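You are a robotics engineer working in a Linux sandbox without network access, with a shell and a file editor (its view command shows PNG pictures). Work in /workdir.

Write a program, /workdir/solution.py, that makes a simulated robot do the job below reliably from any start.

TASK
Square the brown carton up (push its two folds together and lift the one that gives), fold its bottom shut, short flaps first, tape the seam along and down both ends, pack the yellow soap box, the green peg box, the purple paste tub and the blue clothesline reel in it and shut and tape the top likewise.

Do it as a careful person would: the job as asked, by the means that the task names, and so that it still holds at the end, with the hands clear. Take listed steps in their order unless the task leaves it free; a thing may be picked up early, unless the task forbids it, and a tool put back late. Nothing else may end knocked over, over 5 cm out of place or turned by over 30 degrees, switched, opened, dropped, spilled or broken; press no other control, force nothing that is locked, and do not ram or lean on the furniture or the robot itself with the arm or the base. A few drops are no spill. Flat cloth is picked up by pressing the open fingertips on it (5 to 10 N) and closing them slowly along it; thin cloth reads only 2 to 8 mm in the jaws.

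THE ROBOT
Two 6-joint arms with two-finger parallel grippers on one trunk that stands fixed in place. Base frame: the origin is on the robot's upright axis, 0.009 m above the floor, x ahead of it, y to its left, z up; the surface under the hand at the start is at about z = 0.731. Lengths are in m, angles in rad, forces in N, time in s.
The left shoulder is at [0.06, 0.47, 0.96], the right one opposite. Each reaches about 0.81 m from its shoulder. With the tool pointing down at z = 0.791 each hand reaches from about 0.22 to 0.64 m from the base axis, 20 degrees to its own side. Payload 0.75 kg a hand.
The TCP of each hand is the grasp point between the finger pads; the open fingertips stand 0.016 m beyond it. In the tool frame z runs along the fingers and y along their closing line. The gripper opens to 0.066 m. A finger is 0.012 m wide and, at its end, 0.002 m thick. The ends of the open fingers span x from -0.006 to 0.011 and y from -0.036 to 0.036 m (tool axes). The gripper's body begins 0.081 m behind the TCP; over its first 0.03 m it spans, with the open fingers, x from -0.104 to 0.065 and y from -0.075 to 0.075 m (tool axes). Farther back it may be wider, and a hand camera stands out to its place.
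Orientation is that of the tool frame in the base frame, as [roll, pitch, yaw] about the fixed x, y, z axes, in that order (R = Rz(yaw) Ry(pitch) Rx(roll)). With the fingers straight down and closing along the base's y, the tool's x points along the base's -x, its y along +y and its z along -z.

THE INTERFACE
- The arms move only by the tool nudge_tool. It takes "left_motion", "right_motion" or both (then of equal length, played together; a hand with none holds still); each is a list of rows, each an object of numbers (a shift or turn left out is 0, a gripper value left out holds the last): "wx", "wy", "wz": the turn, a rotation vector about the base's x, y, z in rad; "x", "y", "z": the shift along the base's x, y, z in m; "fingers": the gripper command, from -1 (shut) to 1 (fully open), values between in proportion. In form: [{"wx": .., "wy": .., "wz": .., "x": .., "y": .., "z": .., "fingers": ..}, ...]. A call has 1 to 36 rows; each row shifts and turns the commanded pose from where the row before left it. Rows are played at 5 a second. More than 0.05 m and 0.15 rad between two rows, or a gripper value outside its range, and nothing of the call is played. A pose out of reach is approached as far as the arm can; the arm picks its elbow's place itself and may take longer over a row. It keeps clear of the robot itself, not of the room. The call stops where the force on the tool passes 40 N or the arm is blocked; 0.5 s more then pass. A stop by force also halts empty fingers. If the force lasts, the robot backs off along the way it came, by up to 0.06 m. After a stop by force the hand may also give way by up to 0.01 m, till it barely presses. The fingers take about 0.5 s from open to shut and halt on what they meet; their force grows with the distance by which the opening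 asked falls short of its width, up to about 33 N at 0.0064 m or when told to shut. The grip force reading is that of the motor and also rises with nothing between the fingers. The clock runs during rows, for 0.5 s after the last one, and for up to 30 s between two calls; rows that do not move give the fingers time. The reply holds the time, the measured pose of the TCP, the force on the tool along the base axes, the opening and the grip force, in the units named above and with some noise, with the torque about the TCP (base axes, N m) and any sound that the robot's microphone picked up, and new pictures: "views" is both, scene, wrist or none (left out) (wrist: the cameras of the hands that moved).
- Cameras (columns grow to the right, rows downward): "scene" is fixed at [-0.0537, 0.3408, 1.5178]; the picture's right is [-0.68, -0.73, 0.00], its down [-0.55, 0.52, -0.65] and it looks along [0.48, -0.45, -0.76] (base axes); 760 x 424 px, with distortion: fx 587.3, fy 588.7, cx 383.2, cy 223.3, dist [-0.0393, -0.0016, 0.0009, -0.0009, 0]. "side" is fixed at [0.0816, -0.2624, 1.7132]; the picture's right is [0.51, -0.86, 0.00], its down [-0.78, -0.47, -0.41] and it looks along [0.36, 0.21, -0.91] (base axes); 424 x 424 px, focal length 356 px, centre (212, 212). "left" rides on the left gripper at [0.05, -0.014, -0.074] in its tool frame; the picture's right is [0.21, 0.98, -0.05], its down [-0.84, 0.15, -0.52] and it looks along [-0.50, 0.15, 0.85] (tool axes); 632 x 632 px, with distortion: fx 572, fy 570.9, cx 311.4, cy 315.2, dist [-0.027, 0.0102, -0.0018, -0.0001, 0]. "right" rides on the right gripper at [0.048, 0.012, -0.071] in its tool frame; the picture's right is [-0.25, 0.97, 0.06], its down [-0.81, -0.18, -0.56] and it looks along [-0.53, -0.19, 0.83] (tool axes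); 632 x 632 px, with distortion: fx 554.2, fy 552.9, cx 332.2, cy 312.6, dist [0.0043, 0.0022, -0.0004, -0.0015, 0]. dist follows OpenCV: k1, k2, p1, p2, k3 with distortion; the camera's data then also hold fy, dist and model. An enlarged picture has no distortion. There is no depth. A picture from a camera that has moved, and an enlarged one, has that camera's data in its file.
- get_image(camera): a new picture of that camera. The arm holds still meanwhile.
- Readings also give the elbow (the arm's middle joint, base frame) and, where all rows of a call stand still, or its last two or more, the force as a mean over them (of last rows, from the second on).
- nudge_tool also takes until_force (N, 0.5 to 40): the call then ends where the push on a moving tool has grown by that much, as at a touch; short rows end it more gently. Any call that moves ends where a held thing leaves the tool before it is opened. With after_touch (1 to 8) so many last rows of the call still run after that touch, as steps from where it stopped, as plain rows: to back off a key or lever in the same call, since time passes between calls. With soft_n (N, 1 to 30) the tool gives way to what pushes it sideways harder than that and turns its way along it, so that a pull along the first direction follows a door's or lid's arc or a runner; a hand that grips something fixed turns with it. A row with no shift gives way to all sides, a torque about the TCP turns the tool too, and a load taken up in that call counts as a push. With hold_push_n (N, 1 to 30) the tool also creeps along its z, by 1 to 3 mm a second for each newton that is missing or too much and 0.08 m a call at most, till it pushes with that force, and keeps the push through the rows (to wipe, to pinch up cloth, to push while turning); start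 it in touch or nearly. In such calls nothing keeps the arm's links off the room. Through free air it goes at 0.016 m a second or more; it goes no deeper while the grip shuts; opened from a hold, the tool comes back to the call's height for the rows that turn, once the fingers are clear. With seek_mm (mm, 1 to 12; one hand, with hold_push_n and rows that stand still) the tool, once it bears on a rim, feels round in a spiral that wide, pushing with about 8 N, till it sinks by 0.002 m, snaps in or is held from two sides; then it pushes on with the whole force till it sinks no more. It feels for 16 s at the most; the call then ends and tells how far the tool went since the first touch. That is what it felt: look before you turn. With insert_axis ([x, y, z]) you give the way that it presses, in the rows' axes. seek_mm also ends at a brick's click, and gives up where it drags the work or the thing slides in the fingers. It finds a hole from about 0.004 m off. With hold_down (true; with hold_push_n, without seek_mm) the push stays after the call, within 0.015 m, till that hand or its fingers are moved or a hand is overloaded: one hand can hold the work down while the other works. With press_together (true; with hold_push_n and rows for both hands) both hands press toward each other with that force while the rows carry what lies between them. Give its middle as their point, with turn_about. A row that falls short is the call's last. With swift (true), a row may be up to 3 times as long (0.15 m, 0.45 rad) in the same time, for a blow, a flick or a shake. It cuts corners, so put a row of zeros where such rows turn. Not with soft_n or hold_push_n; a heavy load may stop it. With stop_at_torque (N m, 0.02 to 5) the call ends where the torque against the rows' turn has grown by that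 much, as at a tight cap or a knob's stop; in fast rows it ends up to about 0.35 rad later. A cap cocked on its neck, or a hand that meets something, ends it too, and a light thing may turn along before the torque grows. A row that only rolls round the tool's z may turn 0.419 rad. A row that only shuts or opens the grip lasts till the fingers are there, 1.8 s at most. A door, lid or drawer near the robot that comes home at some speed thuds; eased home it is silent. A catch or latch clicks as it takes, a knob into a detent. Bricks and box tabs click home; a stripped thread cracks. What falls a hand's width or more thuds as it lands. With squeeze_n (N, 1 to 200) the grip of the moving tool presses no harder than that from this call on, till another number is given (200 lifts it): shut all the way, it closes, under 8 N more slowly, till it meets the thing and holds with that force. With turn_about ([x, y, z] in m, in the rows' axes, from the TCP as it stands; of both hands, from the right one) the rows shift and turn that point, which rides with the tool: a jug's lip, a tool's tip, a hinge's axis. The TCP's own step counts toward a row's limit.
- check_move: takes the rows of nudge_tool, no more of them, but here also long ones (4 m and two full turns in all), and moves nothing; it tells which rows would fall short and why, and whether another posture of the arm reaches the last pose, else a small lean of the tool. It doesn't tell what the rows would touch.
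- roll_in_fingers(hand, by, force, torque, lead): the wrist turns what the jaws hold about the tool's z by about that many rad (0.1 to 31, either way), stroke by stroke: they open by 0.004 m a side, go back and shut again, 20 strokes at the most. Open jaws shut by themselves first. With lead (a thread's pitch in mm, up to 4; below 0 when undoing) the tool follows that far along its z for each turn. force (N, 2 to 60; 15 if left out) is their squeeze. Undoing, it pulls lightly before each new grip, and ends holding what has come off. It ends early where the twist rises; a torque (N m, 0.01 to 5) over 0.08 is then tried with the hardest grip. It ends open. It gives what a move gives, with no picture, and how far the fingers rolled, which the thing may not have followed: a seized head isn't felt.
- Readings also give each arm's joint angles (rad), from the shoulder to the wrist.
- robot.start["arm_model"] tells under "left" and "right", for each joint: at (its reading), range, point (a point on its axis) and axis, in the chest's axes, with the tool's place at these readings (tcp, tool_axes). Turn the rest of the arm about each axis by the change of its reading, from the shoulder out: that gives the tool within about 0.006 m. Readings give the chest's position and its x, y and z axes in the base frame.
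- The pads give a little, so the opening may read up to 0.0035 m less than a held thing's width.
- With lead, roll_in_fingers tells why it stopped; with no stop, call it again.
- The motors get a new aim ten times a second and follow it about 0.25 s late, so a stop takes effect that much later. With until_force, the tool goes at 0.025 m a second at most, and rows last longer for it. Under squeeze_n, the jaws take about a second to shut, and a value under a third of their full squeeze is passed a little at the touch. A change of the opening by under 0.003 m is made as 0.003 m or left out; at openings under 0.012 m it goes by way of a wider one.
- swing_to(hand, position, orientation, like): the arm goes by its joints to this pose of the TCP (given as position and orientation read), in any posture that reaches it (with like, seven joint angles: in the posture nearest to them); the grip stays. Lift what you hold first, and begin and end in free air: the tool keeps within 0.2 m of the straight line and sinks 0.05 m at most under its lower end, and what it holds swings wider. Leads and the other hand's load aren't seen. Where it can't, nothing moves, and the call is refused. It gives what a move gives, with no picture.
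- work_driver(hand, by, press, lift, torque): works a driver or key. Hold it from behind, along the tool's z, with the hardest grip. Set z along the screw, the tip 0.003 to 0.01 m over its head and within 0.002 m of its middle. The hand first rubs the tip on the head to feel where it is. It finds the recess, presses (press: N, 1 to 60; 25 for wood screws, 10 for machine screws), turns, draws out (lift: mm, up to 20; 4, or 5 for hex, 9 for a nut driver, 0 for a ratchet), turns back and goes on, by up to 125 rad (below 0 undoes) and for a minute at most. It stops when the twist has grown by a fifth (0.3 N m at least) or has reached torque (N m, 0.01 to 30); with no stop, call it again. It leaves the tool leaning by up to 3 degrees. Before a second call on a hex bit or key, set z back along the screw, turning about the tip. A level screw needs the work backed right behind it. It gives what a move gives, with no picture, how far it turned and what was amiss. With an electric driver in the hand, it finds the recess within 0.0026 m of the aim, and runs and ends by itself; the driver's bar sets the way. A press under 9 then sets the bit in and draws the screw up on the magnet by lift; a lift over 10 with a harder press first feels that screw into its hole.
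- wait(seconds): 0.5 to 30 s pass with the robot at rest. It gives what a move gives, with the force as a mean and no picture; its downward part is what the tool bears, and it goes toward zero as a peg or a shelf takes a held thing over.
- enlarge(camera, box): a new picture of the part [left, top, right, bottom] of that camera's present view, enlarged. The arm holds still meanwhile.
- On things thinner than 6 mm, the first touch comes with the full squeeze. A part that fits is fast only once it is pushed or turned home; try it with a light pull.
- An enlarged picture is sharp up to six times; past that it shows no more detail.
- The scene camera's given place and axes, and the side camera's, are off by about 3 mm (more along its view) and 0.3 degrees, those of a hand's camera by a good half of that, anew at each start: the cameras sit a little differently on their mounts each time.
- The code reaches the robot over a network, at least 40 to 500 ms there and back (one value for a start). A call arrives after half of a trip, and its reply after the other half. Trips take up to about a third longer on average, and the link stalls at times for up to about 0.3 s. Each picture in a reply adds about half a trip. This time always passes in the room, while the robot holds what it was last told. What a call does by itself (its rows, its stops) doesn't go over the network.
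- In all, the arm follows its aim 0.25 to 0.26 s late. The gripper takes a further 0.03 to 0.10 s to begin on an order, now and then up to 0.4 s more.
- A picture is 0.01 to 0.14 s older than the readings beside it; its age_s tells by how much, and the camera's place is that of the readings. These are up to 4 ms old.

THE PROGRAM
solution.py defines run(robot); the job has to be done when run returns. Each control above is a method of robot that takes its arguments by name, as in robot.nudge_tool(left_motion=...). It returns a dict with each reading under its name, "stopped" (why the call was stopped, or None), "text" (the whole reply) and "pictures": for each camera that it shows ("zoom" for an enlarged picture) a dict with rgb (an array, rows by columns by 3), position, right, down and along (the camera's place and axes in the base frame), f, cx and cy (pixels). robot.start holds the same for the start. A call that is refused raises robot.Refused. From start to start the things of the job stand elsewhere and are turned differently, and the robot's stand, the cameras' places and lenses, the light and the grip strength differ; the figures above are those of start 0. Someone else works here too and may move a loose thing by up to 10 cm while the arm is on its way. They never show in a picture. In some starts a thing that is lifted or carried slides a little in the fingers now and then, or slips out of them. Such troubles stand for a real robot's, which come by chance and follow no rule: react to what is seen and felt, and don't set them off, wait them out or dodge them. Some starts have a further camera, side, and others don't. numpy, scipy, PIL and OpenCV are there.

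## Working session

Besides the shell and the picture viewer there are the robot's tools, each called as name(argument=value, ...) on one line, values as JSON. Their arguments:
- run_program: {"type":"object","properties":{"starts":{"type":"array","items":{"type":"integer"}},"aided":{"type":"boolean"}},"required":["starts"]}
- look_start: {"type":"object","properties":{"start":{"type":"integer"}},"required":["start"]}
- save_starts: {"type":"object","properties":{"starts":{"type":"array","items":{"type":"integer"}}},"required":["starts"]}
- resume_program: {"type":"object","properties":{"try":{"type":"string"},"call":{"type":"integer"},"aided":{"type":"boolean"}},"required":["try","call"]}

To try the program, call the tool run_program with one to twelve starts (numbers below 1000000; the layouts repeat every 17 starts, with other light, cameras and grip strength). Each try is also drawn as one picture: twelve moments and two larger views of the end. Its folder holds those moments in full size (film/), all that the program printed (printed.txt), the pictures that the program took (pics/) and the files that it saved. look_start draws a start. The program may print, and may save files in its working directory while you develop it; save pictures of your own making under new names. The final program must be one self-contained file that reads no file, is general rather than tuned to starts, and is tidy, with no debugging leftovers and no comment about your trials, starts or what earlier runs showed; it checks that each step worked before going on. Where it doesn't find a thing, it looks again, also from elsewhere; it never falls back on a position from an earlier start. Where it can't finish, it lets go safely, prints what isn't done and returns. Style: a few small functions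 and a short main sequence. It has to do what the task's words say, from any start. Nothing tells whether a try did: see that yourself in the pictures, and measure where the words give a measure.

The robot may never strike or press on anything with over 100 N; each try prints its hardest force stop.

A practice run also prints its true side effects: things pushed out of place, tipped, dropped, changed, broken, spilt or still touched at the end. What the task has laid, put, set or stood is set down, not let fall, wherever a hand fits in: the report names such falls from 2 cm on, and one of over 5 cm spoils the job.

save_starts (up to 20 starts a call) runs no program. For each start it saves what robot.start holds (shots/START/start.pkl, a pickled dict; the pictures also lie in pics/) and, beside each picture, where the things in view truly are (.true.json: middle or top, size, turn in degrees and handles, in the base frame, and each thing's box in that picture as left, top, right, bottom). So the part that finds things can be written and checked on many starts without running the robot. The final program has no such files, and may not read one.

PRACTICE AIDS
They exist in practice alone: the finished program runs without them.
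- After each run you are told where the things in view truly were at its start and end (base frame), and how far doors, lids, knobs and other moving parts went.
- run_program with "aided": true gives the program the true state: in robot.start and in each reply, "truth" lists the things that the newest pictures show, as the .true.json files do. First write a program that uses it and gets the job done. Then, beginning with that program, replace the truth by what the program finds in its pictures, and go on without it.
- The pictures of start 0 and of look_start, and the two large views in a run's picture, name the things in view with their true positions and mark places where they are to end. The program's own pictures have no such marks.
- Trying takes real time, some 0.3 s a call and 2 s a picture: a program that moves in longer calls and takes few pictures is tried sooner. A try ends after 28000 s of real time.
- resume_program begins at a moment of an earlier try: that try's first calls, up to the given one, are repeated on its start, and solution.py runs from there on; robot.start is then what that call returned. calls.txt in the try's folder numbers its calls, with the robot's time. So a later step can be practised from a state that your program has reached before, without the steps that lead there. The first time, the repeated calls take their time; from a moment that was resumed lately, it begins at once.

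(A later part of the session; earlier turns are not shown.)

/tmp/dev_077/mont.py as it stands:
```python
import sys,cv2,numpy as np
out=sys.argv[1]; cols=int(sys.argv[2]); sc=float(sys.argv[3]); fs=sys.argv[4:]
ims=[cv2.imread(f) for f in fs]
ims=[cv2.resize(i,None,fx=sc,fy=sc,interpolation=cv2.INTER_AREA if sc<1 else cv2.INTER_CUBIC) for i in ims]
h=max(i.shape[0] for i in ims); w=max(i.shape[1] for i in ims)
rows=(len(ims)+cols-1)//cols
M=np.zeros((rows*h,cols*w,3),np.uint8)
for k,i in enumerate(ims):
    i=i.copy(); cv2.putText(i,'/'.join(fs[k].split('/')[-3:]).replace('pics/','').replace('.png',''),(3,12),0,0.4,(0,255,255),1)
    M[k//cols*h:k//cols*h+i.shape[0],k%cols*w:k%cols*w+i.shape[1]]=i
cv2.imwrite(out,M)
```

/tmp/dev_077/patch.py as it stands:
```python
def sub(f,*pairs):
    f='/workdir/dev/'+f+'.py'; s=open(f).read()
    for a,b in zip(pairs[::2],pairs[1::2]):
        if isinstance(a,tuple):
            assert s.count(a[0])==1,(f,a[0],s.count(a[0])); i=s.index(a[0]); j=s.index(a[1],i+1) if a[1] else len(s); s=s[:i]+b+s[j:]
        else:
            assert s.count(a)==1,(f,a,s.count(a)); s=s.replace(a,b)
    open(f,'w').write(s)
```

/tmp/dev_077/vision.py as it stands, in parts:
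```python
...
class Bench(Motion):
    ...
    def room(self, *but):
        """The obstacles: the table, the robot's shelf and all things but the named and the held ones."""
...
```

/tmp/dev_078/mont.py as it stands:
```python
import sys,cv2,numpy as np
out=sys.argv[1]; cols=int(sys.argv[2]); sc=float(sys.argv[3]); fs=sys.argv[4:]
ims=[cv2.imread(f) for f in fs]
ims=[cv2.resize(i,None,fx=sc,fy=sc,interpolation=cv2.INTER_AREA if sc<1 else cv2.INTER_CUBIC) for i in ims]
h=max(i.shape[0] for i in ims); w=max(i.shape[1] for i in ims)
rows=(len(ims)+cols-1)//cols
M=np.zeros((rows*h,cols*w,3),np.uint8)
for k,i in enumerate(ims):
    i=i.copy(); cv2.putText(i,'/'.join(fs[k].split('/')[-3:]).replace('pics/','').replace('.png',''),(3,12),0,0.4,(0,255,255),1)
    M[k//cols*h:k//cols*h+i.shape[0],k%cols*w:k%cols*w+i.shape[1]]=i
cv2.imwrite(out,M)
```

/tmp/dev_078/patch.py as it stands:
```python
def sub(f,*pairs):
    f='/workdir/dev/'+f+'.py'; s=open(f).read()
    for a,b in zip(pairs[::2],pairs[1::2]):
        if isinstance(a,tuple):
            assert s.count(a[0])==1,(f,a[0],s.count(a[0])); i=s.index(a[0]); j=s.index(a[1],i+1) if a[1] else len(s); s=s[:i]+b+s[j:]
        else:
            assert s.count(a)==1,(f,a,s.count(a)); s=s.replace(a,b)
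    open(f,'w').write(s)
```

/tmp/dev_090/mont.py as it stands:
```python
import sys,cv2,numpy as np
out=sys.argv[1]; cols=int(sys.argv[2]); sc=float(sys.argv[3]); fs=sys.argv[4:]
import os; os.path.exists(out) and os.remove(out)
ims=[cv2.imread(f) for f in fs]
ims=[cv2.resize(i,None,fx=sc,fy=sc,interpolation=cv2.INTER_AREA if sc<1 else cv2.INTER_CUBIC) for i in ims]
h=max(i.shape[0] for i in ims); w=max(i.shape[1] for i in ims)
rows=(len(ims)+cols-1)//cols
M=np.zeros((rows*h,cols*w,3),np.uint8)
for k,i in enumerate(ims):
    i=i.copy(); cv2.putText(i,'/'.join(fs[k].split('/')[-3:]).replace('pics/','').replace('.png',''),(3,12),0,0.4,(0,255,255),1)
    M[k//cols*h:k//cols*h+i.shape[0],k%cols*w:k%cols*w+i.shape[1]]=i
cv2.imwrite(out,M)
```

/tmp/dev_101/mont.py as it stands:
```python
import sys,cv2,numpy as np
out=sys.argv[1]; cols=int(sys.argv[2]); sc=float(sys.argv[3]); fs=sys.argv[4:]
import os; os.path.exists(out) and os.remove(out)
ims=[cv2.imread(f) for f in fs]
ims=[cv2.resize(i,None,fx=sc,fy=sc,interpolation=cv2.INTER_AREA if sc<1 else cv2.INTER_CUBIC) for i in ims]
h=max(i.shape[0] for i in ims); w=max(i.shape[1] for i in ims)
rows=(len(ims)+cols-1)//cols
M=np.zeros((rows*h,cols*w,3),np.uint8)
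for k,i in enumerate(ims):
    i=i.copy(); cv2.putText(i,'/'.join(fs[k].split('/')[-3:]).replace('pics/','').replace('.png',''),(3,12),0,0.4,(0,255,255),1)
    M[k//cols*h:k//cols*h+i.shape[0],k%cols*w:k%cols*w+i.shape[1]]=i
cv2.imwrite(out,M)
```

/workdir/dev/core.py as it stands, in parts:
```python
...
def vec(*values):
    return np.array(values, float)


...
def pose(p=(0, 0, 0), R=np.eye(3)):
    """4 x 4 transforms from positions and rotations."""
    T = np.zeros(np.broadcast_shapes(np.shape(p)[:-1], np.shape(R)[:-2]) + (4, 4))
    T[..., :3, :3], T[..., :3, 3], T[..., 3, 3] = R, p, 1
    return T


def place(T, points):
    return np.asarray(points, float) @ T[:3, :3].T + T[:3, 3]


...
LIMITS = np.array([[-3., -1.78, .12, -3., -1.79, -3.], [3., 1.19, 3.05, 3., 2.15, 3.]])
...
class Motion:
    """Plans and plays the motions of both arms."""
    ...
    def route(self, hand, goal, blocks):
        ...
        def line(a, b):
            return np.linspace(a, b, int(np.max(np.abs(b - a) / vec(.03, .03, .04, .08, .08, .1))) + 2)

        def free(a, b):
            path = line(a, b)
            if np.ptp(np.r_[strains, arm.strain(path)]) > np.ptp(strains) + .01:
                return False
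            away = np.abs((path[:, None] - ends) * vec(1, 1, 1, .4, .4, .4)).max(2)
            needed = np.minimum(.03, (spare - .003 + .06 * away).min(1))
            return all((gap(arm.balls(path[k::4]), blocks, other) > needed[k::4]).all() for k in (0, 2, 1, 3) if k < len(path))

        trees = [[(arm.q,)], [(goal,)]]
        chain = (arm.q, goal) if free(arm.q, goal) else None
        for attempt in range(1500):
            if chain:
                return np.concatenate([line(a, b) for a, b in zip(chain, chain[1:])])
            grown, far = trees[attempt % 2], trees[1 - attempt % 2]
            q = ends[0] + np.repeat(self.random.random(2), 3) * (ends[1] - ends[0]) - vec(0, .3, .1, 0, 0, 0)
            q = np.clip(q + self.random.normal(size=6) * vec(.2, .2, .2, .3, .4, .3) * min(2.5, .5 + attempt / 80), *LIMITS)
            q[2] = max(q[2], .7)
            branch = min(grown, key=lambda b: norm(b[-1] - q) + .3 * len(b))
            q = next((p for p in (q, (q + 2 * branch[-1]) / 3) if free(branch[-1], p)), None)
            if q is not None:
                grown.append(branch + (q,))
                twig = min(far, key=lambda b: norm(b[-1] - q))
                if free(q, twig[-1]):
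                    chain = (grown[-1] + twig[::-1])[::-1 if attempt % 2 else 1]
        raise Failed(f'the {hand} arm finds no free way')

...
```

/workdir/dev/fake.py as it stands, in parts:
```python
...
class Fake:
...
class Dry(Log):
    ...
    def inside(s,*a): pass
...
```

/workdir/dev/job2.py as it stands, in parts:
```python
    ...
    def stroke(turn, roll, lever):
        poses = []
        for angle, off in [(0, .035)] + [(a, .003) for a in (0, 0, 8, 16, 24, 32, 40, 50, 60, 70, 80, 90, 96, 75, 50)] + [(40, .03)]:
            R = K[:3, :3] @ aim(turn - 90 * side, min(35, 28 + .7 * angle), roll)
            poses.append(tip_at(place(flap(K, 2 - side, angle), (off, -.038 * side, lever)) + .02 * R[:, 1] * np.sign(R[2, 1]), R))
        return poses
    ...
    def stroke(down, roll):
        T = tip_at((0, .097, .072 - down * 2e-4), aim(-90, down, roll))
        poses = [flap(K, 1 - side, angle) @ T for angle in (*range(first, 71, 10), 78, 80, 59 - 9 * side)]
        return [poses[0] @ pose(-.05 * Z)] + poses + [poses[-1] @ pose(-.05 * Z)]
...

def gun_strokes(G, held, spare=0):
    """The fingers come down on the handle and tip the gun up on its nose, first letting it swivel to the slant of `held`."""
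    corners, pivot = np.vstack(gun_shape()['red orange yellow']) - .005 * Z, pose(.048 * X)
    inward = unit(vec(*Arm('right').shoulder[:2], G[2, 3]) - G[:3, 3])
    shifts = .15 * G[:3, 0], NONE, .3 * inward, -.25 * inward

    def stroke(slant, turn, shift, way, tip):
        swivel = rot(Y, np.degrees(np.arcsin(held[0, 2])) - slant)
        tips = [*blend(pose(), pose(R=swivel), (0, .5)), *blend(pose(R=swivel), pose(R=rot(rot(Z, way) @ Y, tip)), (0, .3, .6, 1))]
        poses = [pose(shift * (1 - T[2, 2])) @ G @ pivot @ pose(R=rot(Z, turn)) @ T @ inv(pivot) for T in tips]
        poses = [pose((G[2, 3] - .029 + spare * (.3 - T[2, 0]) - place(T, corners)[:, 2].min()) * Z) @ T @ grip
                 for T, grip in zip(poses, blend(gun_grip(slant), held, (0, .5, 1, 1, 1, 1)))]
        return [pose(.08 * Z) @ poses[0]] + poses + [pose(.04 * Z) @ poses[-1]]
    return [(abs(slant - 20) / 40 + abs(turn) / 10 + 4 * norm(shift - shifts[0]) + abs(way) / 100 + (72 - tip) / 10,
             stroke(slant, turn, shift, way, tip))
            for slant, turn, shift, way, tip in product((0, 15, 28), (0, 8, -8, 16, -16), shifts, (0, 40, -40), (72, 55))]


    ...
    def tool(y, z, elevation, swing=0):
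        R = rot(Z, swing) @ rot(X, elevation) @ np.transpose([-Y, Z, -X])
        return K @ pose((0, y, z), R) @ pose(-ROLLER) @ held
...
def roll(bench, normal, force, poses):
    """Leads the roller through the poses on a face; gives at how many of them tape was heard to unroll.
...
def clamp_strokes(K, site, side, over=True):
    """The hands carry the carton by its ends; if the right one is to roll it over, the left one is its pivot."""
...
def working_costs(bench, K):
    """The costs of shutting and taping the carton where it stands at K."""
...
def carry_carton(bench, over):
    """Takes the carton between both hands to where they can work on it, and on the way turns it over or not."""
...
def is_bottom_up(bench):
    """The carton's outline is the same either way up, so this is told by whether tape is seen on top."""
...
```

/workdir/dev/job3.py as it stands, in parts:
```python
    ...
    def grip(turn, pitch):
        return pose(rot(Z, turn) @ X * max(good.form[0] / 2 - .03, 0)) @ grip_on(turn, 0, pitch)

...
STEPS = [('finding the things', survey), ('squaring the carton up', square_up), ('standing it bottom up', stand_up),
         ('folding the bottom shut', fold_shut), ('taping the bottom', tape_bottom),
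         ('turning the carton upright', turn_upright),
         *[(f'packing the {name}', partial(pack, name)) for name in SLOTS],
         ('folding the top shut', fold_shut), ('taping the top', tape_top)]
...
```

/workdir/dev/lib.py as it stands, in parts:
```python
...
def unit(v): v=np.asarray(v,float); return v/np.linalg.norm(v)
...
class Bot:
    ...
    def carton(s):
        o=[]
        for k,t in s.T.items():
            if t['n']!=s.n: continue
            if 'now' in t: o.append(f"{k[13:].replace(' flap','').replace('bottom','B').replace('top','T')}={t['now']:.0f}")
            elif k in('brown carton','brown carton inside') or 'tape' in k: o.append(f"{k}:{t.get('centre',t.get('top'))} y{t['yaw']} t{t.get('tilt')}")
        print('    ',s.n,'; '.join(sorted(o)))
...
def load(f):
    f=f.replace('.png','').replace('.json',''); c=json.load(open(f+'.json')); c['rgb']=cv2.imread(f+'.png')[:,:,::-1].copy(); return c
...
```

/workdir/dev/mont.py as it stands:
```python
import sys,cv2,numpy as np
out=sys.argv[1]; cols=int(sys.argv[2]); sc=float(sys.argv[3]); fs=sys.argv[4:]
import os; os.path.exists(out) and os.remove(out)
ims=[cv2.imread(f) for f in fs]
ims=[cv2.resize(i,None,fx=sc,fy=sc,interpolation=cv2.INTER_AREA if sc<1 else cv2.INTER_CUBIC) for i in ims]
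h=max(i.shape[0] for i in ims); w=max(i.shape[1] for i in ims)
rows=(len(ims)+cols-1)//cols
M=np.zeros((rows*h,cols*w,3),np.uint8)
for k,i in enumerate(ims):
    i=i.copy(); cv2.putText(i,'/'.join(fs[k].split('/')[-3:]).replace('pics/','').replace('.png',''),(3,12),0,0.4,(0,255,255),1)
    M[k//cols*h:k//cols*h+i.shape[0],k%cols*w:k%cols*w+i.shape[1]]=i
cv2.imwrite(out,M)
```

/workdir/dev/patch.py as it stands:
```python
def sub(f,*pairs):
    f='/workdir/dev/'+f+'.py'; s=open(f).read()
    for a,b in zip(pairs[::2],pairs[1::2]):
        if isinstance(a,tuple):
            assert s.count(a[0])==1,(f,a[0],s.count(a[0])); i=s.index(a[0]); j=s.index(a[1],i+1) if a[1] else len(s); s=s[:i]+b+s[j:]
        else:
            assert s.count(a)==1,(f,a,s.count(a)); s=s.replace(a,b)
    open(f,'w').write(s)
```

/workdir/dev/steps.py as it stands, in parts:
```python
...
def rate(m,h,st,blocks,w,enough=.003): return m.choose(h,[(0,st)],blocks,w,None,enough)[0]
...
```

run_program(starts=[104,113], aided=true)

```text
start 104: the program ran to its end; ended at 788 s after 400 calls; force stops 0; side effects: none; picture: runs/132_start104/film.png
truly, at the start (base frame, m): brown carton middle [0.428, -0.156, 0.75], turned -88.0 degrees; yellow soap box middle [0.361, 0.157, 0.778], turned 102.0 degrees; brown carton inside top [0.384, -0.157, 0.837], turned -88.0 degrees; green peg box middle [0.445, 0.143, 0.78], turned -70.0 degrees; purple paste tub middle [0.524, 0.208, 0.782], turned -58.0 degrees; blue clothesline reel middle [0.53, 0.122, 0.78], turned -150.0 degrees; brown carton front bottom flap middle [0.334, -0.159, 0.75], turned to 0.0 degrees (shut 90.0, open 0.0); brown carton left bottom flap middle [0.337, -0.124, 0.757], turned to 0.0 degrees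 (shut 90.0, open 0.0); brown carton left wall middle [0.427, -0.121, 0.757], turned to 2.0 degrees (shut 90.0, open 0.0); brown carton back bottom flap middle [0.341, -0.329, 0.76], turned to 0.0 degrees (shut 90.0, open 0.0); brown carton back wall middle [0.435, -0.326, 0.76], turned to 178.0 degrees (shut 90.0, open 0.0); brown carton front top flap middle [0.522, -0.152, 0.75], turned to 0.0 degrees (shut 90.0, open 0.0); brown carton left top flap middle [0.517, -0.117, 0.757], turned to 0.0 degrees (shut 90.0, open 0.0); goods board middle [0.456, 0.161, 0.755], turned -80.0 degrees; brown carton back top flap middle [0.528, -0.322, 0.76], turned to 0.0 degrees (shut 90.0, open 0.0); carton leaflet middle [0.746, -0.265, 0.881], turned -82.0 degrees
truly, at the end (base frame, m): brown carton middle [0.479, -0.203, 0.801], turned -73.0 degrees; yellow soap box middle [0.361, 0.157, 0.778], turned 102.0 degrees; brown carton inside top [0.396, -0.229, 0.756], turned -73.0 degrees; green peg box middle [0.445, 0.143, 0.78], turned -70.0 degrees; purple paste tub middle [0.524, 0.208, 0.782], turned -58.0 degrees; blue clothesline reel middle [0.53, 0.122, 0.78], turned -150.0 degrees; brown carton right top flap middle [0.434, -0.348, 0.891], turned to 0.0 degrees (shut 90.0, open 0.0); brown carton left top flap middle [0.361, -0.116, 0.891], turned to 0.0 degrees (shut 90.0, open 0.0); brown carton right wall middle [0.434, -0.348, 0.801], turned to 87.8 degrees (shut 90.0, open 0.0); brown carton left wall middle [0.361, -0.116, 0.801], turned to 87.8 degrees (shut 90.0, open 0.0); brown carton right bottom flap middle [0.42, -0.308, 0.755], turned to 91.4 degrees (shut 90.0, open 0.0); brown carton back top flap middle [0.316, -0.261, 0.895], turned to 0.1 degrees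 (shut 90.0, open 0.0); brown carton left bottom flap middle [0.375, -0.157, 0.754], turned to 89.9 degrees (shut 90.0, open 0.0); brown carton front top flap middle [0.479, -0.203, 0.895], turned to 0.9 degrees (shut 90.0, open 0.0); brown carton back wall middle [0.316, -0.261, 0.801], turned to 92.2 degrees (shut 90.0, open 0.0); brown carton back bottom flap middle [0.357, -0.248, 0.75], turned to 90.2 degrees (shut 90.0, open 0.0)
truly, parts that move: brown carton front bottom flap turns from 90 (shut) to 0 (open) degrees: 0 at the start, 0 to 90.3 on the way, 90.2 at the end; brown carton left bottom flap turns from 90 (shut) to 0 (open) degrees: 0 at the start, 0 to 102.3 on the way, 89.9 at the end; brown carton left wall turns from 90 (shut) to 0 (open) degrees: 2 at the start, 2 to 134.9 on the way, 87.8 at the end; brown carton back bottom flap turns from 90 (shut) to 0 (open) degrees: 0 at the start, -12 to 90.3 on the way, 90.2 at the end; brown carton back wall turns from 90 (shut) to 0 (open) degrees: 178 at the start, 45.1 to 178 on the way, 92.2 at the end; brown carton front top flap turns from 90 (shut) to 0 (open) degrees: 0 at the start, 0 to 1.6 on the way, 0.9 at the end; brown carton left top flap turns from 90 (shut) to 0 (open) degrees: 0 at the start, 0 to 0.1 on the way, 0 at the end; brown carton back top flap turns from 90 (shut) to 0 (open) degrees: 0 at the start, -0.1 to 0.7 on the way, 0.1 at the end

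start 113: the program ran to its end; ended at 973 s after 470 calls; force stops 0; side effects: none; picture: runs/132_start113/film.png
truly, at the start (base frame, m): brown carton middle [0.413, -0.245, 0.739], turned -103.0 degrees; yellow soap box middle [0.559, -0.01, 0.767], turned -66.0 degrees; brown carton inside top [0.369, -0.235, 0.826], turned -103.0 degrees; green peg box middle [0.476, -0.008, 0.769], turned 117.0 degrees; purple paste tub middle [0.393, -0.045, 0.769], turned 87.0 degrees; blue clothesline reel middle [0.398, 0.056, 0.767], turned 97.0 degrees; brown carton left wall middle [0.42, -0.211, 0.746], turned to 2.0 degrees (shut 90.0, open 0.0); brown carton left bottom flap middle [0.333, -0.191, 0.746], turned to 0.0 degrees (shut 90.0, open 0.0); brown carton front bottom flap middle [0.321, -0.224, 0.739], turned to 0.0 degrees (shut 90.0, open 0.0); brown carton left top flap middle [0.508, -0.23, 0.746], turned to 0.0 degrees (shut 90.0, open 0.0); brown carton back wall middle [0.375, -0.411, 0.749], turned to 178.0 degrees (shut 90.0, open 0.0); brown carton front top flap middle [0.504, -0.265, 0.739], turned to 0.0 degrees (shut 90.0, open 0.0); brown carton back bottom flap middle [0.284, -0.39, 0.749], turned to 0.0 degrees (shut 90.0, open 0.0); brown carton back top flap middle [0.467, -0.431, 0.749], turned to 0.0 degrees (shut 90.0, open 0.0); brown carton right wall middle [0.368, -0.445, 0.742], turned to 2.0 degrees (shut 90.0, open 0.0); brown carton right bottom flap middle [0.28, -0.425, 0.742], turned to -0.0 degrees (shut 90.0, open 0.0)
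truly, at the end (base frame, m): brown carton middle [0.459, -0.228, 0.789], turned -77.0 degrees; yellow soap box middle [0.559, -0.01, 0.767], turned -66.0 degrees; brown carton inside top [0.374, -0.247, 0.745], turned -77.0 degrees; green peg box middle [0.476, -0.008, 0.769], turned 117.0 degrees; purple paste tub middle [0.393, -0.045, 0.769], turned 87.0 degrees; blue clothesline reel middle [0.398, 0.056, 0.767], turned 97.0 degrees; brown carton right top flap middle [0.402, -0.37, 0.879], turned to -0.6 degrees (shut 90.0, open 0.0); brown carton left top flap middle [0.348, -0.132, 0.879], turned to 0.8 degrees (shut 90.0, open 0.0); brown carton right wall middle [0.402, -0.369, 0.789], turned to 87.8 degrees (shut 90.0, open 0.0); brown carton left wall middle [0.348, -0.132, 0.789], turned to 87.8 degrees (shut 90.0, open 0.0); brown carton right bottom flap middle [0.391, -0.328, 0.743], turned to 90.8 degrees (shut 90.0, open 0.0); brown carton left bottom flap middle [0.359, -0.173, 0.743], turned to 89.9 degrees (shut 90.0, open 0.0); brown carton back top flap middle [0.292, -0.273, 0.883], turned to 1.2 degrees (shut 90.0, open 0.0); brown carton front top flap middle [0.459, -0.228, 0.883], turned to 0.3 degrees (shut 90.0, open 0.0); brown carton back wall middle [0.291, -0.273, 0.789], turned to 92.2 degrees (shut 90.0, open 0.0); goods board middle [0.476, -0.012, 0.744], turned 80.0 degrees
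truly, parts that move: brown carton left wall turns from 90 (shut) to 0 (open) degrees: 2 at the start, 2 to 134.3 on the way, 87.8 at the end; brown carton left bottom flap turns from 90 (shut) to 0 (open) degrees: 0 at the start, 0 to 102.3 on the way, 89.9 at the end; brown carton front bottom flap turns from 90 (shut) to 0 (open) degrees: 0 at the start, -0.3 to 90.3 on the way, 90.2 at the end; brown carton left top flap turns from 90 (shut) to 0 (open) degrees: 0 at the start, 0 to 1.2 on the way, 0.8 at the end; brown carton back wall turns from 90 (shut) to 0 (open) degrees: 178 at the start, 45.7 to 178 on the way, 92.2 at the end; brown carton front top flap turns from 90 (shut) to 0 (open) degrees: 0 at the start, 0 to 3.5 on the way, 0.3 at the end; brown carton back bottom flap turns from 90 (shut) to 0 (open) degrees: 0 at the start, -11.8 to 90.3 on the way, 90.2 at the end; brown carton back top flap turns from 90 (shut) to 0 (open) degrees: 0 at the start, -0.8 to 1.3 on the way, 1.2 at the end
```

```bash
cd /workdir && grep -E "!!|taped|place|reach|done|carton q" runs/132_start113/log.txt | sed 's/^ *//' | cut -c1-75 | tail -32 | awk '{printf "%s | ", substr($0,1,48)} END {print ""}'; grep -E "!!|taped|place|reach|done" runs/132_start104/log.txt | sed 's/^ *//' | cut -c1-110; grep -n -B1 -A3 "# dev" dev/vision.py | grep -A3 -B3 place | head -20
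```

```text
place carton [ 370. -270.] 15 9.5 [0.  0.6 0.  0 | 162 look carton q0.90 (316 -374)-6 err (-4 3 -2) | 166 look carton q0.77 (315 -372)-6 err (-5 6 -1) | 174 look carton q0.95 (373 -268)14 err (-4 1 0)  | 179 look carton q0.97 (355 -276)15 err (-4 1 -0) | 186 look carton q0.98 (370 -270)15 err (-5 -0 1) | == 186 done: standing it bottom up | 190 look carton q0.98 (370 -270)15 err (-5 -0 1) | reach 6.0 | 217 look carton q0.96 (368 -269)16 err (-5 1 2)  | 244 look carton q0.99 (368 -266)16 err (-4 1 1)  | 266 look carton q0.96 (370 -266)18 err (-4 -0 2) | 291 look carton q0.96 (367 -268)17 err (-4 0 -0) | 311 look carton q0.95 (367 -267)17 err (-4 1 -0) | == 311 done: folding the bottom shut | place gun [ 354. -625.] -35 2.9 [0.  0.8 2.2] | 315 look carton q0.95 (367 -267)17 err (-5 1 -0) | reach 5.2 | [334] right hand out of reach, approached as far | [335] right hand out of reach, approached as far | 345 look carton q0.98 (367 -267)17 err (-5 0 -0) | 358 look carton q0.97 (367 -267)18 err (-5 0 -0) | 375 look carton q0.99 (368 -267)18 err (-5 1 0)  | 395 look carton q0.98 (367 -267)17 err (-5 0 1)  | 437 look carton q0.99 (369 -268)18 err (-5 1 2)  | taped 1.0 | == 441 done: taping the bottom | 445 look carton q0.99 (369 -267)18 err (-5 1 2)  | place carton [ 370. -250.] 15 9.2 [3.4 0.1 0.1 2 | 466 look carton q0.91 (370 -250)13 err (-5 1 1)  | taped 0.0 | == 470 done: turning the carton upright | 
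== 53 done: finding the things
place carton [ 376. -241.] 2 2.0 [0.  1.3 0.7]
== 100 done: squaring the carton up
place carton [ 350. -250.] 15 5.5 [0.  2.  0.  0.  0.  0.1 0.1 0.  0.3 0.1 2.1 0.1 0. ]
== 126 done: standing it bottom up
reach 2.7
== 245 done: folding the bottom shut
place gun [ 391. -596.] -24 3.6 [0.  0.4 2.9]
reach 3.7
taped 1.0
== 373 done: taping the bottom
place carton [ 390. -230.] 20 3.6 [0.  0.1 0.1 1.7 0.  0.1 0.1 0.8 0.1 0.1 0. ]
taped 0.0
== 400 done: turning the carton upright
410-            best = min(best, (total, thing.T), key=lambda b: b[0])
411:        if best[1] is not None: thing.T = best[1]; print('   place', thing.name[:6], (thing.T[:2, 3] * 1e3).round(), round(np.degrees(np.arctan2(thing.T[1, 0], thing.T[0, 0]))), round(best[0], 1), np.round(list(costs(thing.T)), 1))  # dev
412-        thing.T = now
413-        if best[1] is None:
414-            raise Failed(f'there is no place for the {thing.name}')
--
432-        if not (idle.mass or idle.push.any()) and apart(self.arms[hand].balls(path), self.other(hand)).min() < .015:
433:            import traceback; print('   park', idle.name, round(1e3 * apart(self.arms[hand].balls(path), self.other(hand)).min()), *[f.name for f in traceback.extract_stack()[-4:-2]])  # dev
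--
564-        _, thing.T, error = max(map(fitted, (thing.grip, *guesses)), key=lambda seen: seen[0])
565:        thing.q = _  # dev
566-        thing.grip, corners = inv(thing.T) @ tool, thing.corners()
567-        plates = [place(thing.T @ T, cuboid(-half, half)) for T, half in SCREENS.get(thing.name, ())]
568-        arm.load = np.insert(place(inv(tool), np.vstack([corners[::len(corners) // 50 * 2 + 1], *plates])), 3, .003, 1)
```

```bash
cd /workdir && P=runs/131_start113/pics; python3 dev/mont.py /tmp/m.png 6 0.42 $P/206_zoom.png $P/238_zoom.png $P/268_zoom.png $P/290_zoom.png $P/320_zoom.png $P/343_zoom.png $P/374_zoom.png $P/383_zoom.png $P/399_zoom.png $P/417_zoom.png $P/442_zoom.png $P/462_zoom.png; dev/l 132_start113 322 345 | cut -c1-150
```

```text
322 gun q0.94 (354 -626)-35 err (-2 1 1)(-2 -3 1)
333 held(47 1 -5)a33 w22 gun q0.89 (385 -623)-21 err (-5 1 0)(-4 -2 1)
[334] right hand out of reach, approached as far as the arm can: row 27 (row 27: joint 5 at its end (1 is at the shoulder); short by 0.011 m and 0.035
[335] right hand out of reach, approached as far as the arm can: row 12 (row 12: joint 5 at its end (1 is at the shoulder); short by 0.019 m and 0.087
342 held(48 -2 -6)a32 w22 gun q0.75 (446 -520)-163 err (-4 -1 -1)(-9 2 0)
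345 carton q0.98 (367 -267)17 err (-5 0 0) r(0 0 0) -2/-2 90/90 90/90 90/90 95/95
r 6N-5t1    349 roller (-6 -133 -39) true (-1 -139 -45) e128 sw0 ln-1 a32 tw3 rl1 w22.0 F[ 3.9  7.  -3.4]
r 5N-2t1    353 roller (-7 -132 -10) true (0 -138 -16) e129 sw-2 ln0 a32 tw2 rl-1 w22.0 F[ 4.1  6.2 0.9]
```

View /tmp/m.png

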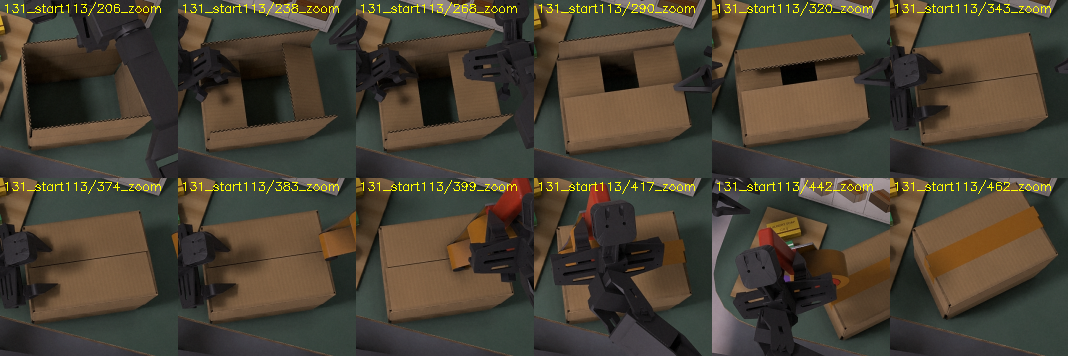

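```bash
cd /workdir/dev; cat t6.py | cut -c1-200; cat > t63.py <<'E'
import pickle,log
from job3 import *
b=pickle.load(open('/tmp/dump/132_start113_445.pkl','rb'))[0]; c=b.things['carton']; z=c.T[2,3]
site=pose((.37,-.25,z),rot(Z,15))
for x,y,a in ((.368,-.267,17),(.39,-.267,25),(.408,-.267,34),(.43,-.26,45),(.45,-.26,55),(.42,-.31,20),(.35,-.3,-5)):
    K=pose((x,y,z),rot(Z,a)); c.T=K
    print(x,y,a,[[round(b.rate(h,clamp_strokes(K,pose(-.082*Z*over)@site,arm.side,over),.025),1) for h,arm in b.arms.items()] for over in (True,False)])
E
python3 t63.py | sed 's/np.float64//g'
```

```text
from fake import *
from job3 import *
import sys,traceback,time
for n in map(int,sys.argv[1:]):
    b=Dry(Fake(n)); t=time.time(); print(n,end='')
    try:
        for _,f in STEPS[1:]: f(b)
    except Failed as e: print('FAILED',e,[f'{f.name}:{f.lineno}' for f in traceback.extract_tb(e.__traceback__)[1:]])
    print('   ',round(time.time()-t),'s')
0.368 -0.267 17 [[(0.1), (0.1)], [(0.1), (0.1)]]
0.39 -0.267 25 [[(0.1), (1.0)], [(0.1), (0.5)]]
0.408 -0.267 34 [[(0.1), inf], [(0.1), (3.1)]]
0.43 -0.26 45 [[(0.1), inf], [(0.1), (6.1)]]
0.45 -0.26 55 [[(0.3), inf], [(0.1), inf]]
0.42 -0.31 20 [[(0.1), (1.7)], [(0.7), (1.3)]]
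0.35 -0.3 -5 [[(0.1), (4.4)], [(0.1), (0.1)]]
```

```bash
cd /workdir/dev && cat > p.py <<'E'
from patch import sub
sub('job2', '''def stand_up(bench):''', '''def turning_costs(bench, K):
    """The costs of turning the carton over where it stands at K."""
    for hand, arm in bench.arms.items():
        yield bench.rate(hand, [(0, poses[:10]) for _, poses in clamp_strokes(K, K, arm.side)], .025, ('carton', 'gun'))


def stand_up(bench):''', '''        for hand, arm in bench.arms.items():
            yield bench.rate(hand, [(0, poses[:10]) for _, poses in clamp_strokes(K, K, arm.side)], .025, ('carton', 'gun'))
''', '''        yield from turning_costs(bench, K)
''', '''        yield from working_costs(bench, site)
''', '''        yield from working_costs(bench, site)
        if not after[5]:
            yield from turning_costs(bench, site)
''', '''    if untouched or is_bottom_up(bench):
''', '''    if untouched or is_bottom_up(bench):
        if sum(turning_costs(bench, carton.T)) > (6 if untouched else 1):
            carry_carton(bench, False)
''', '(0, -15, 15, -30))]\n\n\ndef sites', '(0, -15, 15, -30, -40))]\n\n\ndef sites')
E
python3 p.py; grep -h "place carton" ../runs/12[26]_*/log.txt ../runs/130_*/log.txt | sed 's/.*\[\(.*\)\]$/\1/' | awk 'NF==13{print $12+$13}' | sort -n | tail -5 | tr '\n' ' '; cat > t64.py <<'E'
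from fake import *
from job3 import *
import sys,io,contextlib,core
out=sys.stdout; _r=Motion.route
def route(s,hand,goal,blocks,*a,**k):
    p=_r(s,hand,goal,blocks,*a,**k); arm=s.arms[hand]
    if arm.mass>.3:
        c=arm.tool(p)[:,:3]@np.r_[arm.mass_at,1]; d=np.array([cv2.pointPolygonTest(s.edge,x[:2],True) for x in c])*100; h=(c[:,2]-s.table)*100
        print(f' [{len(p)} in {d[0]:.0f} {d.min():.0f} {d[-1]:.0f} h{h[0]:.0f} {h.max():.0f} {h[-1]:.0f}]',end='',file=out)
    return p
Motion.route=route
for n in map(int,sys.argv[1:]):
    b=Dry(Fake(n)); print(n,end='')
    with contextlib.redirect_stdout(io.StringIO()):
        try:
            for w,f in STEPS[1:]:
                if 'pack' not in w: f(b)
        except Failed as e: print('FAILED',e,file=out)
    print(flush=True)
E
(timeout 560 python3 t64.py 2 0 4 6 8 10 12 14 16 > /tmp/a.txt 2>&1 &  timeout 560 python3 t64.py 1 3 5 7 9 11 13 15 > /tmp/b.txt 2>&1; wait); cat /tmp/a.txt /tmp/b.txt | cut -c1-220
```

```text
0.1 0.1 0.1 0.1 0.2 2 [88 in 11 -6 13 h11 50 32] [83 in 7 -8 -4 h37 38 13] [2 in -4 -4 -4 h13 13 13]Traceback (most recent call last):
  File "/workdir/dev/t64.py", line 17, in <module>
    if 'pack' not in w: f(b)
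                        ~^^^
  File "/workdir/dev/job2.py", line 714, in turn_upright
    if untouched or is_bottom_up(bench):
                    ~~~~~~~~~~~~^^^^^^^
  File "/workdir/dev/job2.py", line 703, in is_bottom_up
    bottom_up = np.mean(taped_spots(bench, K)) > .3
                        ~~~~~~~~~~~^^^^^^^^^^
  File "/workdir/dev/job2.py", line 504, in taped_spots
    seen = np.max([tape_tints(K, view) for view in bench.views(bench.things['carton'])], 0) > .14  # dev
           ~~~~~~^^^^^^^^^^^^^^^^^^^^^^^^^^^^^^^^^^^^^^^^^^^^^^^^^^^^^^^^^^^^^^^^^^^^^^^^^^
    return _wrapreduction(a, np.maximum, 'max', axis, None, out,
                          keepdims=keepdims, initial=initial, where=where)
    return ufunc.reduce(obj, axis, dtype, out, **passkwargs)
           ~~~~~~~~~~~~^^^^^^^^^^^^^^^^^^^^^^^^^^^^^^^^^^^^^
ValueError: zero-size array to reduction operation maximum which has no identity
1 [94 in 18 3 16 h17 51 32] [69 in 5 5 22 h37 63 13] [2 in 22 22 22 h13 13 13]Traceback (most recent call last):
  File "/workdir/dev/t64.py", line 17, in <module>
    if 'pack' not in w: f(b)
                        ~^^^
  File "/workdir/dev/job2.py", line 714, in turn_upright
    if untouched or is_bottom_up(bench):
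                    ~~~~~~~~~~~~^^^^^^^
  File "/workdir/dev/job2.py", line 703, in is_bottom_up
    bottom_up = np.mean(taped_spots(bench, K)) > .3
                        ~~~~~~~~~~~^^^^^^^^^^
  File "/workdir/dev/job2.py", line 504, in taped_spots
    seen = np.max([tape_tints(K, view) for view in bench.views(bench.things['carton'])], 0) > .14  # dev
           ~~~~~~^^^^^^^^^^^^^^^^^^^^^^^^^^^^^^^^^^^^^^^^^^^^^^^^^^^^^^^^^^^^^^^^^^^^^^^^^^
    return _wrapreduction(a, np.maximum, 'max', axis, None, out,
                          keepdims=keepdims, initial=initial, where=where)
    return ufunc.reduce(obj, axis, dtype, out, **passkwargs)
           ~~~~~~~~~~~~^^^^^^^^^^^^^^^^^^^^^^^^^^^^^^^^^^^^^
ValueError: zero-size array to reduction operation maximum which has no identity
```

```bash
cd /workdir/dev && cat > p.py <<'E'
from patch import sub
sub('core', '''    def route(self, hand, goal, blocks):
        """A joint path to the posture `goal` that keeps clear of the blocks and the other arm and spares the grip."""
''', '''    def passage(self, hand, goal, blocks):
        """A test whether a leg of the way to `goal` keeps clear of the blocks and the other arm and spares the grip."""
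''', '''        def line(a, b):
            return np.linspace(a, b, int(np.max(np.abs(b - a) / vec(.03, .03, .04, .08, .08, .1))) + 2)

''', '', '''            path = line(a, b)
''', '''            path = joint_path((a, b))
''', '''        trees = [[(arm.q,)], [(goal,)]]
        chain = (arm.q, goal) if free(arm.q, goal) else None
        for attempt in range(1500):
            if chain:
                return np.concatenate([line(a, b) for a, b in zip(chain, chain[1:])])
''', '''        return free

    def route(self, hand, goal, free):
        """A chain of postures to `goal` whose legs are free."""
        start = self.arms[hand].q
        if free(start, goal):
            return start, goal
        trees = [[(start,)], [(goal,)]]
        for attempt in range(1500):
''', 'q = ends[0] + np.repeat(self.random.random(2), 3) * (ends[1] - ends[0])', 'q = start + np.repeat(self.random.random(2), 3) * (goal - start)',
'''                    chain = (grown[-1] + twig[::-1])''', '''                    return (grown[-1] + twig[::-1])''',
'''    def travel(self, hand, goal, blocks, speed=.2):
''', '''    def ease(self, hand, chain, free, risk):
        """Bends a chain of postures so that the load has a short way, through places where the `risk` is low."""
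        def cost(postures):
            path = joint_path(postures)
            points = arm.tool(path)[:, :3] @ np.r_[arm.mass_at, 1]
            return risk(points[1:]) @ (norm(np.diff(path, axis=0), axis=1) + 3 * norm(np.diff(points, axis=0), axis=1))

        arm, chain = self.arms[hand], list(chain)
        least = cost(chain)
        for _ in range(min(int(400 * least), 600)):
            first = self.random.integers(len(chain) - 1)
            last = min(first + self.random.integers(1, 4), len(chain) - 1)
            q = self.random.dirichlet(np.ones(last - first + 1)) @ chain[first:last + 1]
            q = np.clip(q + self.random.normal(size=6) * vec(.2, .2, .2, .4, .4, .4) * self.random.random(), *LIMITS)
            trial = chain[:first + 1] + [q] + chain[last:]
            if q[2] > .7 and cost(trial) < .995 * least and free(chain[first], q) and free(q, chain[last]):
                chain, least = trial, cost(trial)
        return chain

    def travel(self, hand, goal, blocks, risk=None):
''', '''.argmin():]])}, speed=speed)''', '''.argmin():]])})''',
'''            path = self.route(hand, goal, blocks)
''', '''            free = self.passage(hand, goal, blocks)
            chain = self.route(hand, goal, free)
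            path = joint_path(self.ease(hand, chain, free, risk) if risk and arm.mass else chain)
''', '''class Motion:
''', '''def joint_path(chain):
    """Short steps straight from one posture to the next."""
    return np.concatenate([np.linspace(a, b, int(np.max(np.abs(b - a) / vec(.03, .03, .04, .08, .08, .1))) + 2)
                           for a, b in zip(chain, chain[1:])])


class Motion:
''')
sub('vision', 'self.travel(hand, path[0], self.room())', 'self.travel(hand, path[0], self.room(), self.peril)',
'''    def crowding(self''', '''    def inside(self, points):
        """How far the points are within the table's edge."""
        corners = self.edge[:, 0]
        inward = unit((np.roll(corners, -1, 0) - corners) @ [[0, 1], [-1, 0]])
        return ((points[:, None, :2] - corners) * inward).sum(2).min(1)

    def peril(self, points):
        """How bad a fall from these points would be: the worse the higher, and the nearer to the table's edge."""
        height = np.maximum(points[:, 2] - self.table, 0)
        return .4 * height + 2 / (1 + np.exp(self.inside(points) / (.02 + .12 * height)))

    def crowding(self''', 'inside = min(cv2.pointPolygonTest(self.edge, corner[:2], True) for corner in corners)', 'inside = self.inside(corners).min()')
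E
cp vision.py vision_131.py; python3 p.py; grep -n -E "\.route\(|\.travel\(" *.py | grep -v -E "^(t[0-9]|steps|.*_1[0-9][0-9])" | cut -c1-120; grep -n "is_taped" fake.py | cut -c1-160; echo "import job2; job2.is_bottom_up=lambda b:not b.things['carton'].form[5]" >> fake.py; cat > t64.py <<'E'
from fake import *
from job3 import *
import sys,io,contextlib,core,time
out=sys.stdout; _e=Motion.ease
def ease(s,hand,chain,free,risk):
    t=time.process_time(); new=_e(s,hand,chain,free,risk); arm=s.arms[hand]
    if arm.mass>.3 and len(joint_path(chain))>5:
        r=[]
        for p in map(joint_path,(chain,new)):
            c=arm.tool(p)[:,:3]@np.r_[arm.mass_at,1]; d=s.inside(c)*100; h=(c[:,2]-s.table)*100
            r.append(f'{risk(c[1:])@(norm(np.diff(p,axis=0),axis=1)+3*norm(np.diff(c,axis=0),axis=1)):.1f} i{d.min():.0f} h{h.max():.0f}')
        print(f" [{d[0]:.0f},{d[-1]:.0f}{'F' if p[0,4]*p[-1,4]<0 else ''} {r[0]}>{r[1]} {time.process_time()-t:.0f}s]",end='',file=out)
    return new
Motion.ease=ease
for n in map(int,sys.argv[1:]):
    b=Dry(Fake(n)); print(n,end='')
    with contextlib.redirect_stdout(io.StringIO()):
        try:
            for w,f in STEPS[1:]:
                b.outcomes=[]
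                if 'pack' not in w: f(b)
        except Failed as e: print('FAILED',e,file=out)
    print(flush=True)
E
(timeout 560 python3 t64.py 2 0 4 6 > /tmp/a.txt 2>&1 &  timeout 560 python3 t64.py 1 3 9 11 > /tmp/b.txt 2>&1; wait); cat /tmp/a.txt /tmp/b.txt | tail -12 | cut -c1-220
```

```text
core.py:494:            chain = self.route(hand, goal, free)
dbg.py:73:        s.travel(h,path[0],s.room()+list(extra)); return st
p.py:49:'''            path = self.route(hand, goal, blocks)
p.py:51:            chain = self.route(hand, goal, free)
p.py:62:sub('vision', 'self.travel(hand, path[0], self.room())', 'self.travel(hand, path[0], self.room(), self.peril)',
vision.py:448:        self.travel(hand, path[0], self.room(), self.peril)
vision.py:455:        self.travel(hand, self.choose(hand, places, self.room())[2][0], self.room())
39:import job2; job2.is_taped=lambda b: b.watch('right',b.things['carton']) or True
    while total < best[0] and (term := next(terms, None)) is not None:
                                       ~~~~^^^^^^^^^^^^^
  File "/workdir/dev/job1.py", line 84, in costs
    yield max(bench.crowding(Thing('carton', carton_shape, *lying(carton, angle)), .012, .06) for angle in (2, 12, 30, 130))
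          ~~~^^^^^^^^^^^^^^^^^^^^^^^^^^^^^^^^^^^^^^^^^^^^^^^^^^^^^^^^^^^^^^^^^^^^^^^^^^^^^^^^^^^^^^^^^^^^^^^^^^^^^^^^^^^^^^^
  File "/workdir/dev/job1.py", line 84, in <genexpr>
    yield max(bench.crowding(Thing('carton', carton_shape, *lying(carton, angle)), .012, .06) for angle in (2, 12, 30, 130))
              ~~~~~~~~~~~~~~^^^^^^^^^^^^^^^^^^^^^^^^^^^^^^^^^^^^^^^^^^^^^^^^^^^^^^^^^^^^^^^^^
  File "/workdir/dev/vision.py", line 411, in crowding
    inside = self.inside(corners).min()
             ^^^^^^^^^^^^^^^^^^^^^^^^
AttributeError: 'NoneType' object has no attribute 'min'
```

```bash
cd /workdir/dev && sed -i 's/def inside(self, points)/def within(self, points)/; s/self\.inside(/self.within(/' vision.py && sed -i 's/s\.inside(c)/s.within(c)/' t64.py && (timeout 560 python3 t64.py 2 0 4 6 > /tmp/a.txt 2>&1 &  timeout 560 python3 t64.py 1 3 9 11 > /tmp/b.txt 2>&1; wait); cat /tmp/a.txt /tmp/b.txt | tail -8 | cut -c1-220
```

```text
2 [11,13 5.9 i-6 h50>0.8 i8 h32 0s] [7,-4 6.9 i-4 h51>2.7 i-4 h40 0s] [-4,16 6.4 i-5 h49>3.0 i-4 h26 0s] [5,10 5.0 i-4 h48>1.2 i5 h42 0s]
0 [21,21 2.6 i8 h47>0.7 i21 h32 0s] [15,27 1.2 i15 h54>0.5 i15 h37 0s] [27,30 2.1 i13 h46>0.7 i27 h37 0s] [20,21 0.4 i20 h33>0.4 i20 h33 0s]
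4 [7,4 8.0 i-8 h53>1.0 i4 h32 0s] [9,7 3.0 i4 h44>0.8 i7 h37 0s] [7,0 8.4 i-9 h51>1.3 i0 h26 1s] [14,7 0.9 i7 h40>0.5 i7 h29 0s]
6 [16,15 1.6 i4 h36>0.6 i11 h32 0s] [5,14 4.1 i5 h49>1.5 i5 h43 0s] [15,23 2.0 i8 h49>0.5 i11 h24 0s] [8,16 1.4 i8 h35>0.9 i8 h30 0s]
1 [18,16 3.6 i3 h51>0.6 i16 h32 0s] [5,22 1.1 i5 h41>0.8 i5 h37 0s] [22,17 1.8 i17 h45>0.4 i17 h24 0s] [5,18 3.4 i-4 h43>0.6 i5 h29 0s]
3 [18,14 4.1 i0 h49>0.9 i14 h33 0s] [6,26 0.9 i6 h37>0.8 i6 h37 0s] [26,21 2.2 i9 h45>0.5 i21 h24 0s] [9,18 0.9 i9 h46>0.5 i9 h29 0s]
9 [20,24 1.5 i13 h45>0.3 i20 h32 0s] [9,18 6.4 i0 h66>1.3 i9 h40 0s] [18,30 0.7 i16 h31>0.3 i18 h24 0s] [11,20 3.8 i6 h48>0.8 i11 h29 0s]
11 [19,21 2.2 i4 h49>0.5 i12 h32 0s] [4,19 6.3 i4 h73>1.4 i4 h43 0s] [19,19 4.5 i-7 h44>0.4 i19 h24 0s] [5,19 5.3 i4 h59>0.9 i5 h29 1s]
```

```bash
cd /workdir/dev && cat > p.py <<'E'
from patch import sub
sub('core', '''        def free(a, b):''', '''        def free(a, b, clearance=.03):''', 'needed = np.minimum(.03, (spare', 'needed = np.minimum(clearance, (spare',
'''    def route(self, hand, goal, free):
''', '''    def vary(self, q, size):
        """A random posture near q, with the elbow bent and no joint at its end."""
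        q = q + self.random.normal(size=6) * vec(.2, .2, .2, .3, .4, .3) * size
        return np.clip(q, LIMITS[0] + (.08, .08, .58, .08, .08, .08), LIMITS[1] - .08)

    def route(self, hand, goal, free):
''', '''            q = np.clip(q + self.random.normal(size=6) * vec(.2, .2, .2, .3, .4, .3) * min(2.5, .5 + attempt / 80), *LIMITS)
            q[2] = max(q[2], .7)
''', '''            q = self.vary(q, min(2.5, .5 + attempt / 80))
''', '''            q = self.random.dirichlet(np.ones(last - first + 1)) @ chain[first:last + 1]
            q = np.clip(q + self.random.normal(size=6) * vec(.2, .2, .2, .4, .4, .4) * self.random.random(), *LIMITS)
''', '''            q = self.vary(self.random.dirichlet(np.ones(last - first + 1)) @ chain[first:last + 1], self.random.random())
''', 'if q[2] > .7 and cost(trial) < .995 * least and free(chain[first], q) and free(q, chain[last]):',
'if cost(trial) < .995 * least and free(chain[first], q, .045) and free(q, chain[last], .045):',
'''            return risk(points[1:]) @ (norm(np.diff(path, axis=0), axis=1) + 3 * norm(np.diff(points, axis=0), axis=1))
''', '''            steps = norm(np.diff(path, axis=0), axis=1) + 3 * norm(np.diff(points, axis=0), axis=1)
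            return steps @ (risk(points) + np.maximum(.3 - np.abs(path[:, 4]), 0))[1:]
''', 'the load has a short way, through places where the `risk` is low."""', 'the load has a short way, with a bent wrist, where the `risk` is low."""',
'range(min(int(400 * least), 600))', 'range(min(int(600 * least), 1200))')
s=open('job2.py').read().replace('gun_strokes(','gun_strokes(bench, '); open('job2.py','w').write(s)
sub('job2', '''        return [pose(.08 * Z) @ poses[0]] + poses + [pose(.04 * Z) @ poses[-1]]
    return [(abs(slant - 20) / 40 + abs(turn) / 10 + 4 * norm(shift - shifts[0]) + abs(way) / 100 + (72 - tip) / 10,
             stroke(slant, turn, shift, way, tip))
            for slant, turn, shift, way, tip in product((0, 15, 28), (0, 8, -8, 16, -16), shifts, (0, 40, -40), (72, 55))]
''', '''        cost = abs(slant - 20) / 40 + abs(turn) / 10 + 4 * norm(shift - shifts[0]) + abs(way) / 100 + (72 - tip) / 10
        cost += 3 * bench.peril(place(poses[-1] @ inv(held), [ROLL]))[0]
        return cost, [pose(.08 * Z) @ poses[0]] + poses + [pose(.04 * Z) @ poses[-1]]
    return [stroke(*numbers) for numbers in product((0, 15, 28), (0, 8, -8, 16, -16), shifts, (0, 40, -40), (72, 55))]
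''')
E
python3 p.py; sed -i 's/{r\[0\]}>{r\[1\]} {time.process_time()-t:.0f}s/{r[1]}/' t64.py; (timeout 575 python3 t64.py 2 0 4 6 8 10 12 14 16 > /tmp/a.txt 2>&1 &  timeout 575 python3 t64.py 1 3 5 7 9 11 13 15 > /tmp/b.txt 2>&1; wait); cat /tmp/a.txt /tmp/b.txt | tail -17 | cut -c1-160
```

```text
2 [11,13 0.8 i9 h32] [7,14 1.4 i7 h41] [15,16 0.5 i13 h24] [5,10 1.3 i5 h33]
0 [21,21 0.7 i21 h32] [15,27 0.6 i15 h37] [27,30 0.6 i27 h34] [20,21 0.4 i20 h29]
4 [7,4 1.1 i4 h32] [9,7 0.8 i7 h37] [7,0 1.3 i0 h26] [14,7 0.6 i7 h29]
6 [16,15 0.8 i8 h32] [5,14 1.4 i5 h39] [15,23 0.5 i14 h24] [8,16 1.0 i8 h32]
8 [15,14 1.1 i14 h37] [9,17 0.7 i9 h37] [15,22 0.5 i15 h24] [12,15 0.9 i9 h30]
10 [20,25 0.8 i17 h33] [12,13 0.7 i12 h37] [13,31 0.6 i13 h24] [14,20 0.5 i14 h29]
12 [22,28 0.7 i22 h33] [16,22 0.7 i16 h38] [22,28 0.6 i22 h24] [19,22 0.5 i19 h29]
14 [24,7 1.0 i7 h32] [7,22 0.8 i7 h37] [22,9 0.7 i9 h24] [6,24 0.6 i6 h29]
1 [18,16 0.7 i16 h32] [5,22 0.8 i5 h37] [22,17 0.5 i17 h24] [5,18 0.6 i5 h30]
3 [18,14 0.7 i14 h32] [6,26 0.8 i6 h37] [26,21 0.5 i19 h24] [9,18 0.5 i9 h29]
5 [13,14 4.4 i-3 h35] [6,17 0.8 i6 h37] [17,17 0.5 i17 h24] [5,12 1.1 i5 h34]
7 [23,9 1.0 i9 h33] [6,28 1.0 i6 h37] [28,13 0.6 i13 h24] [7,23 0.7 i7 h29]
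9 [20,24 0.3 i20 h32] [9,18 1.1 i9 h38] [18,30 0.4 i18 h24] [11,20 1.0 i11 h33]
11 [19,21 0.4 i14 h32] [4,19 1.2 i4 h40] [19,19 0.4 i15 h24] [5,19 1.1 i5 h32]
13 [13,13 0.5 i13 h32] [9,7 2.3 i6 h38] [7,19 0.4 i7 h24] [15,13 1.1 i13 h31]
15 [25,17 1.0 i17 h44] [10,22 0.7 i10 h37] [22,24 0.5 i22 h24] [13,25 0.5 i13 h30]
```

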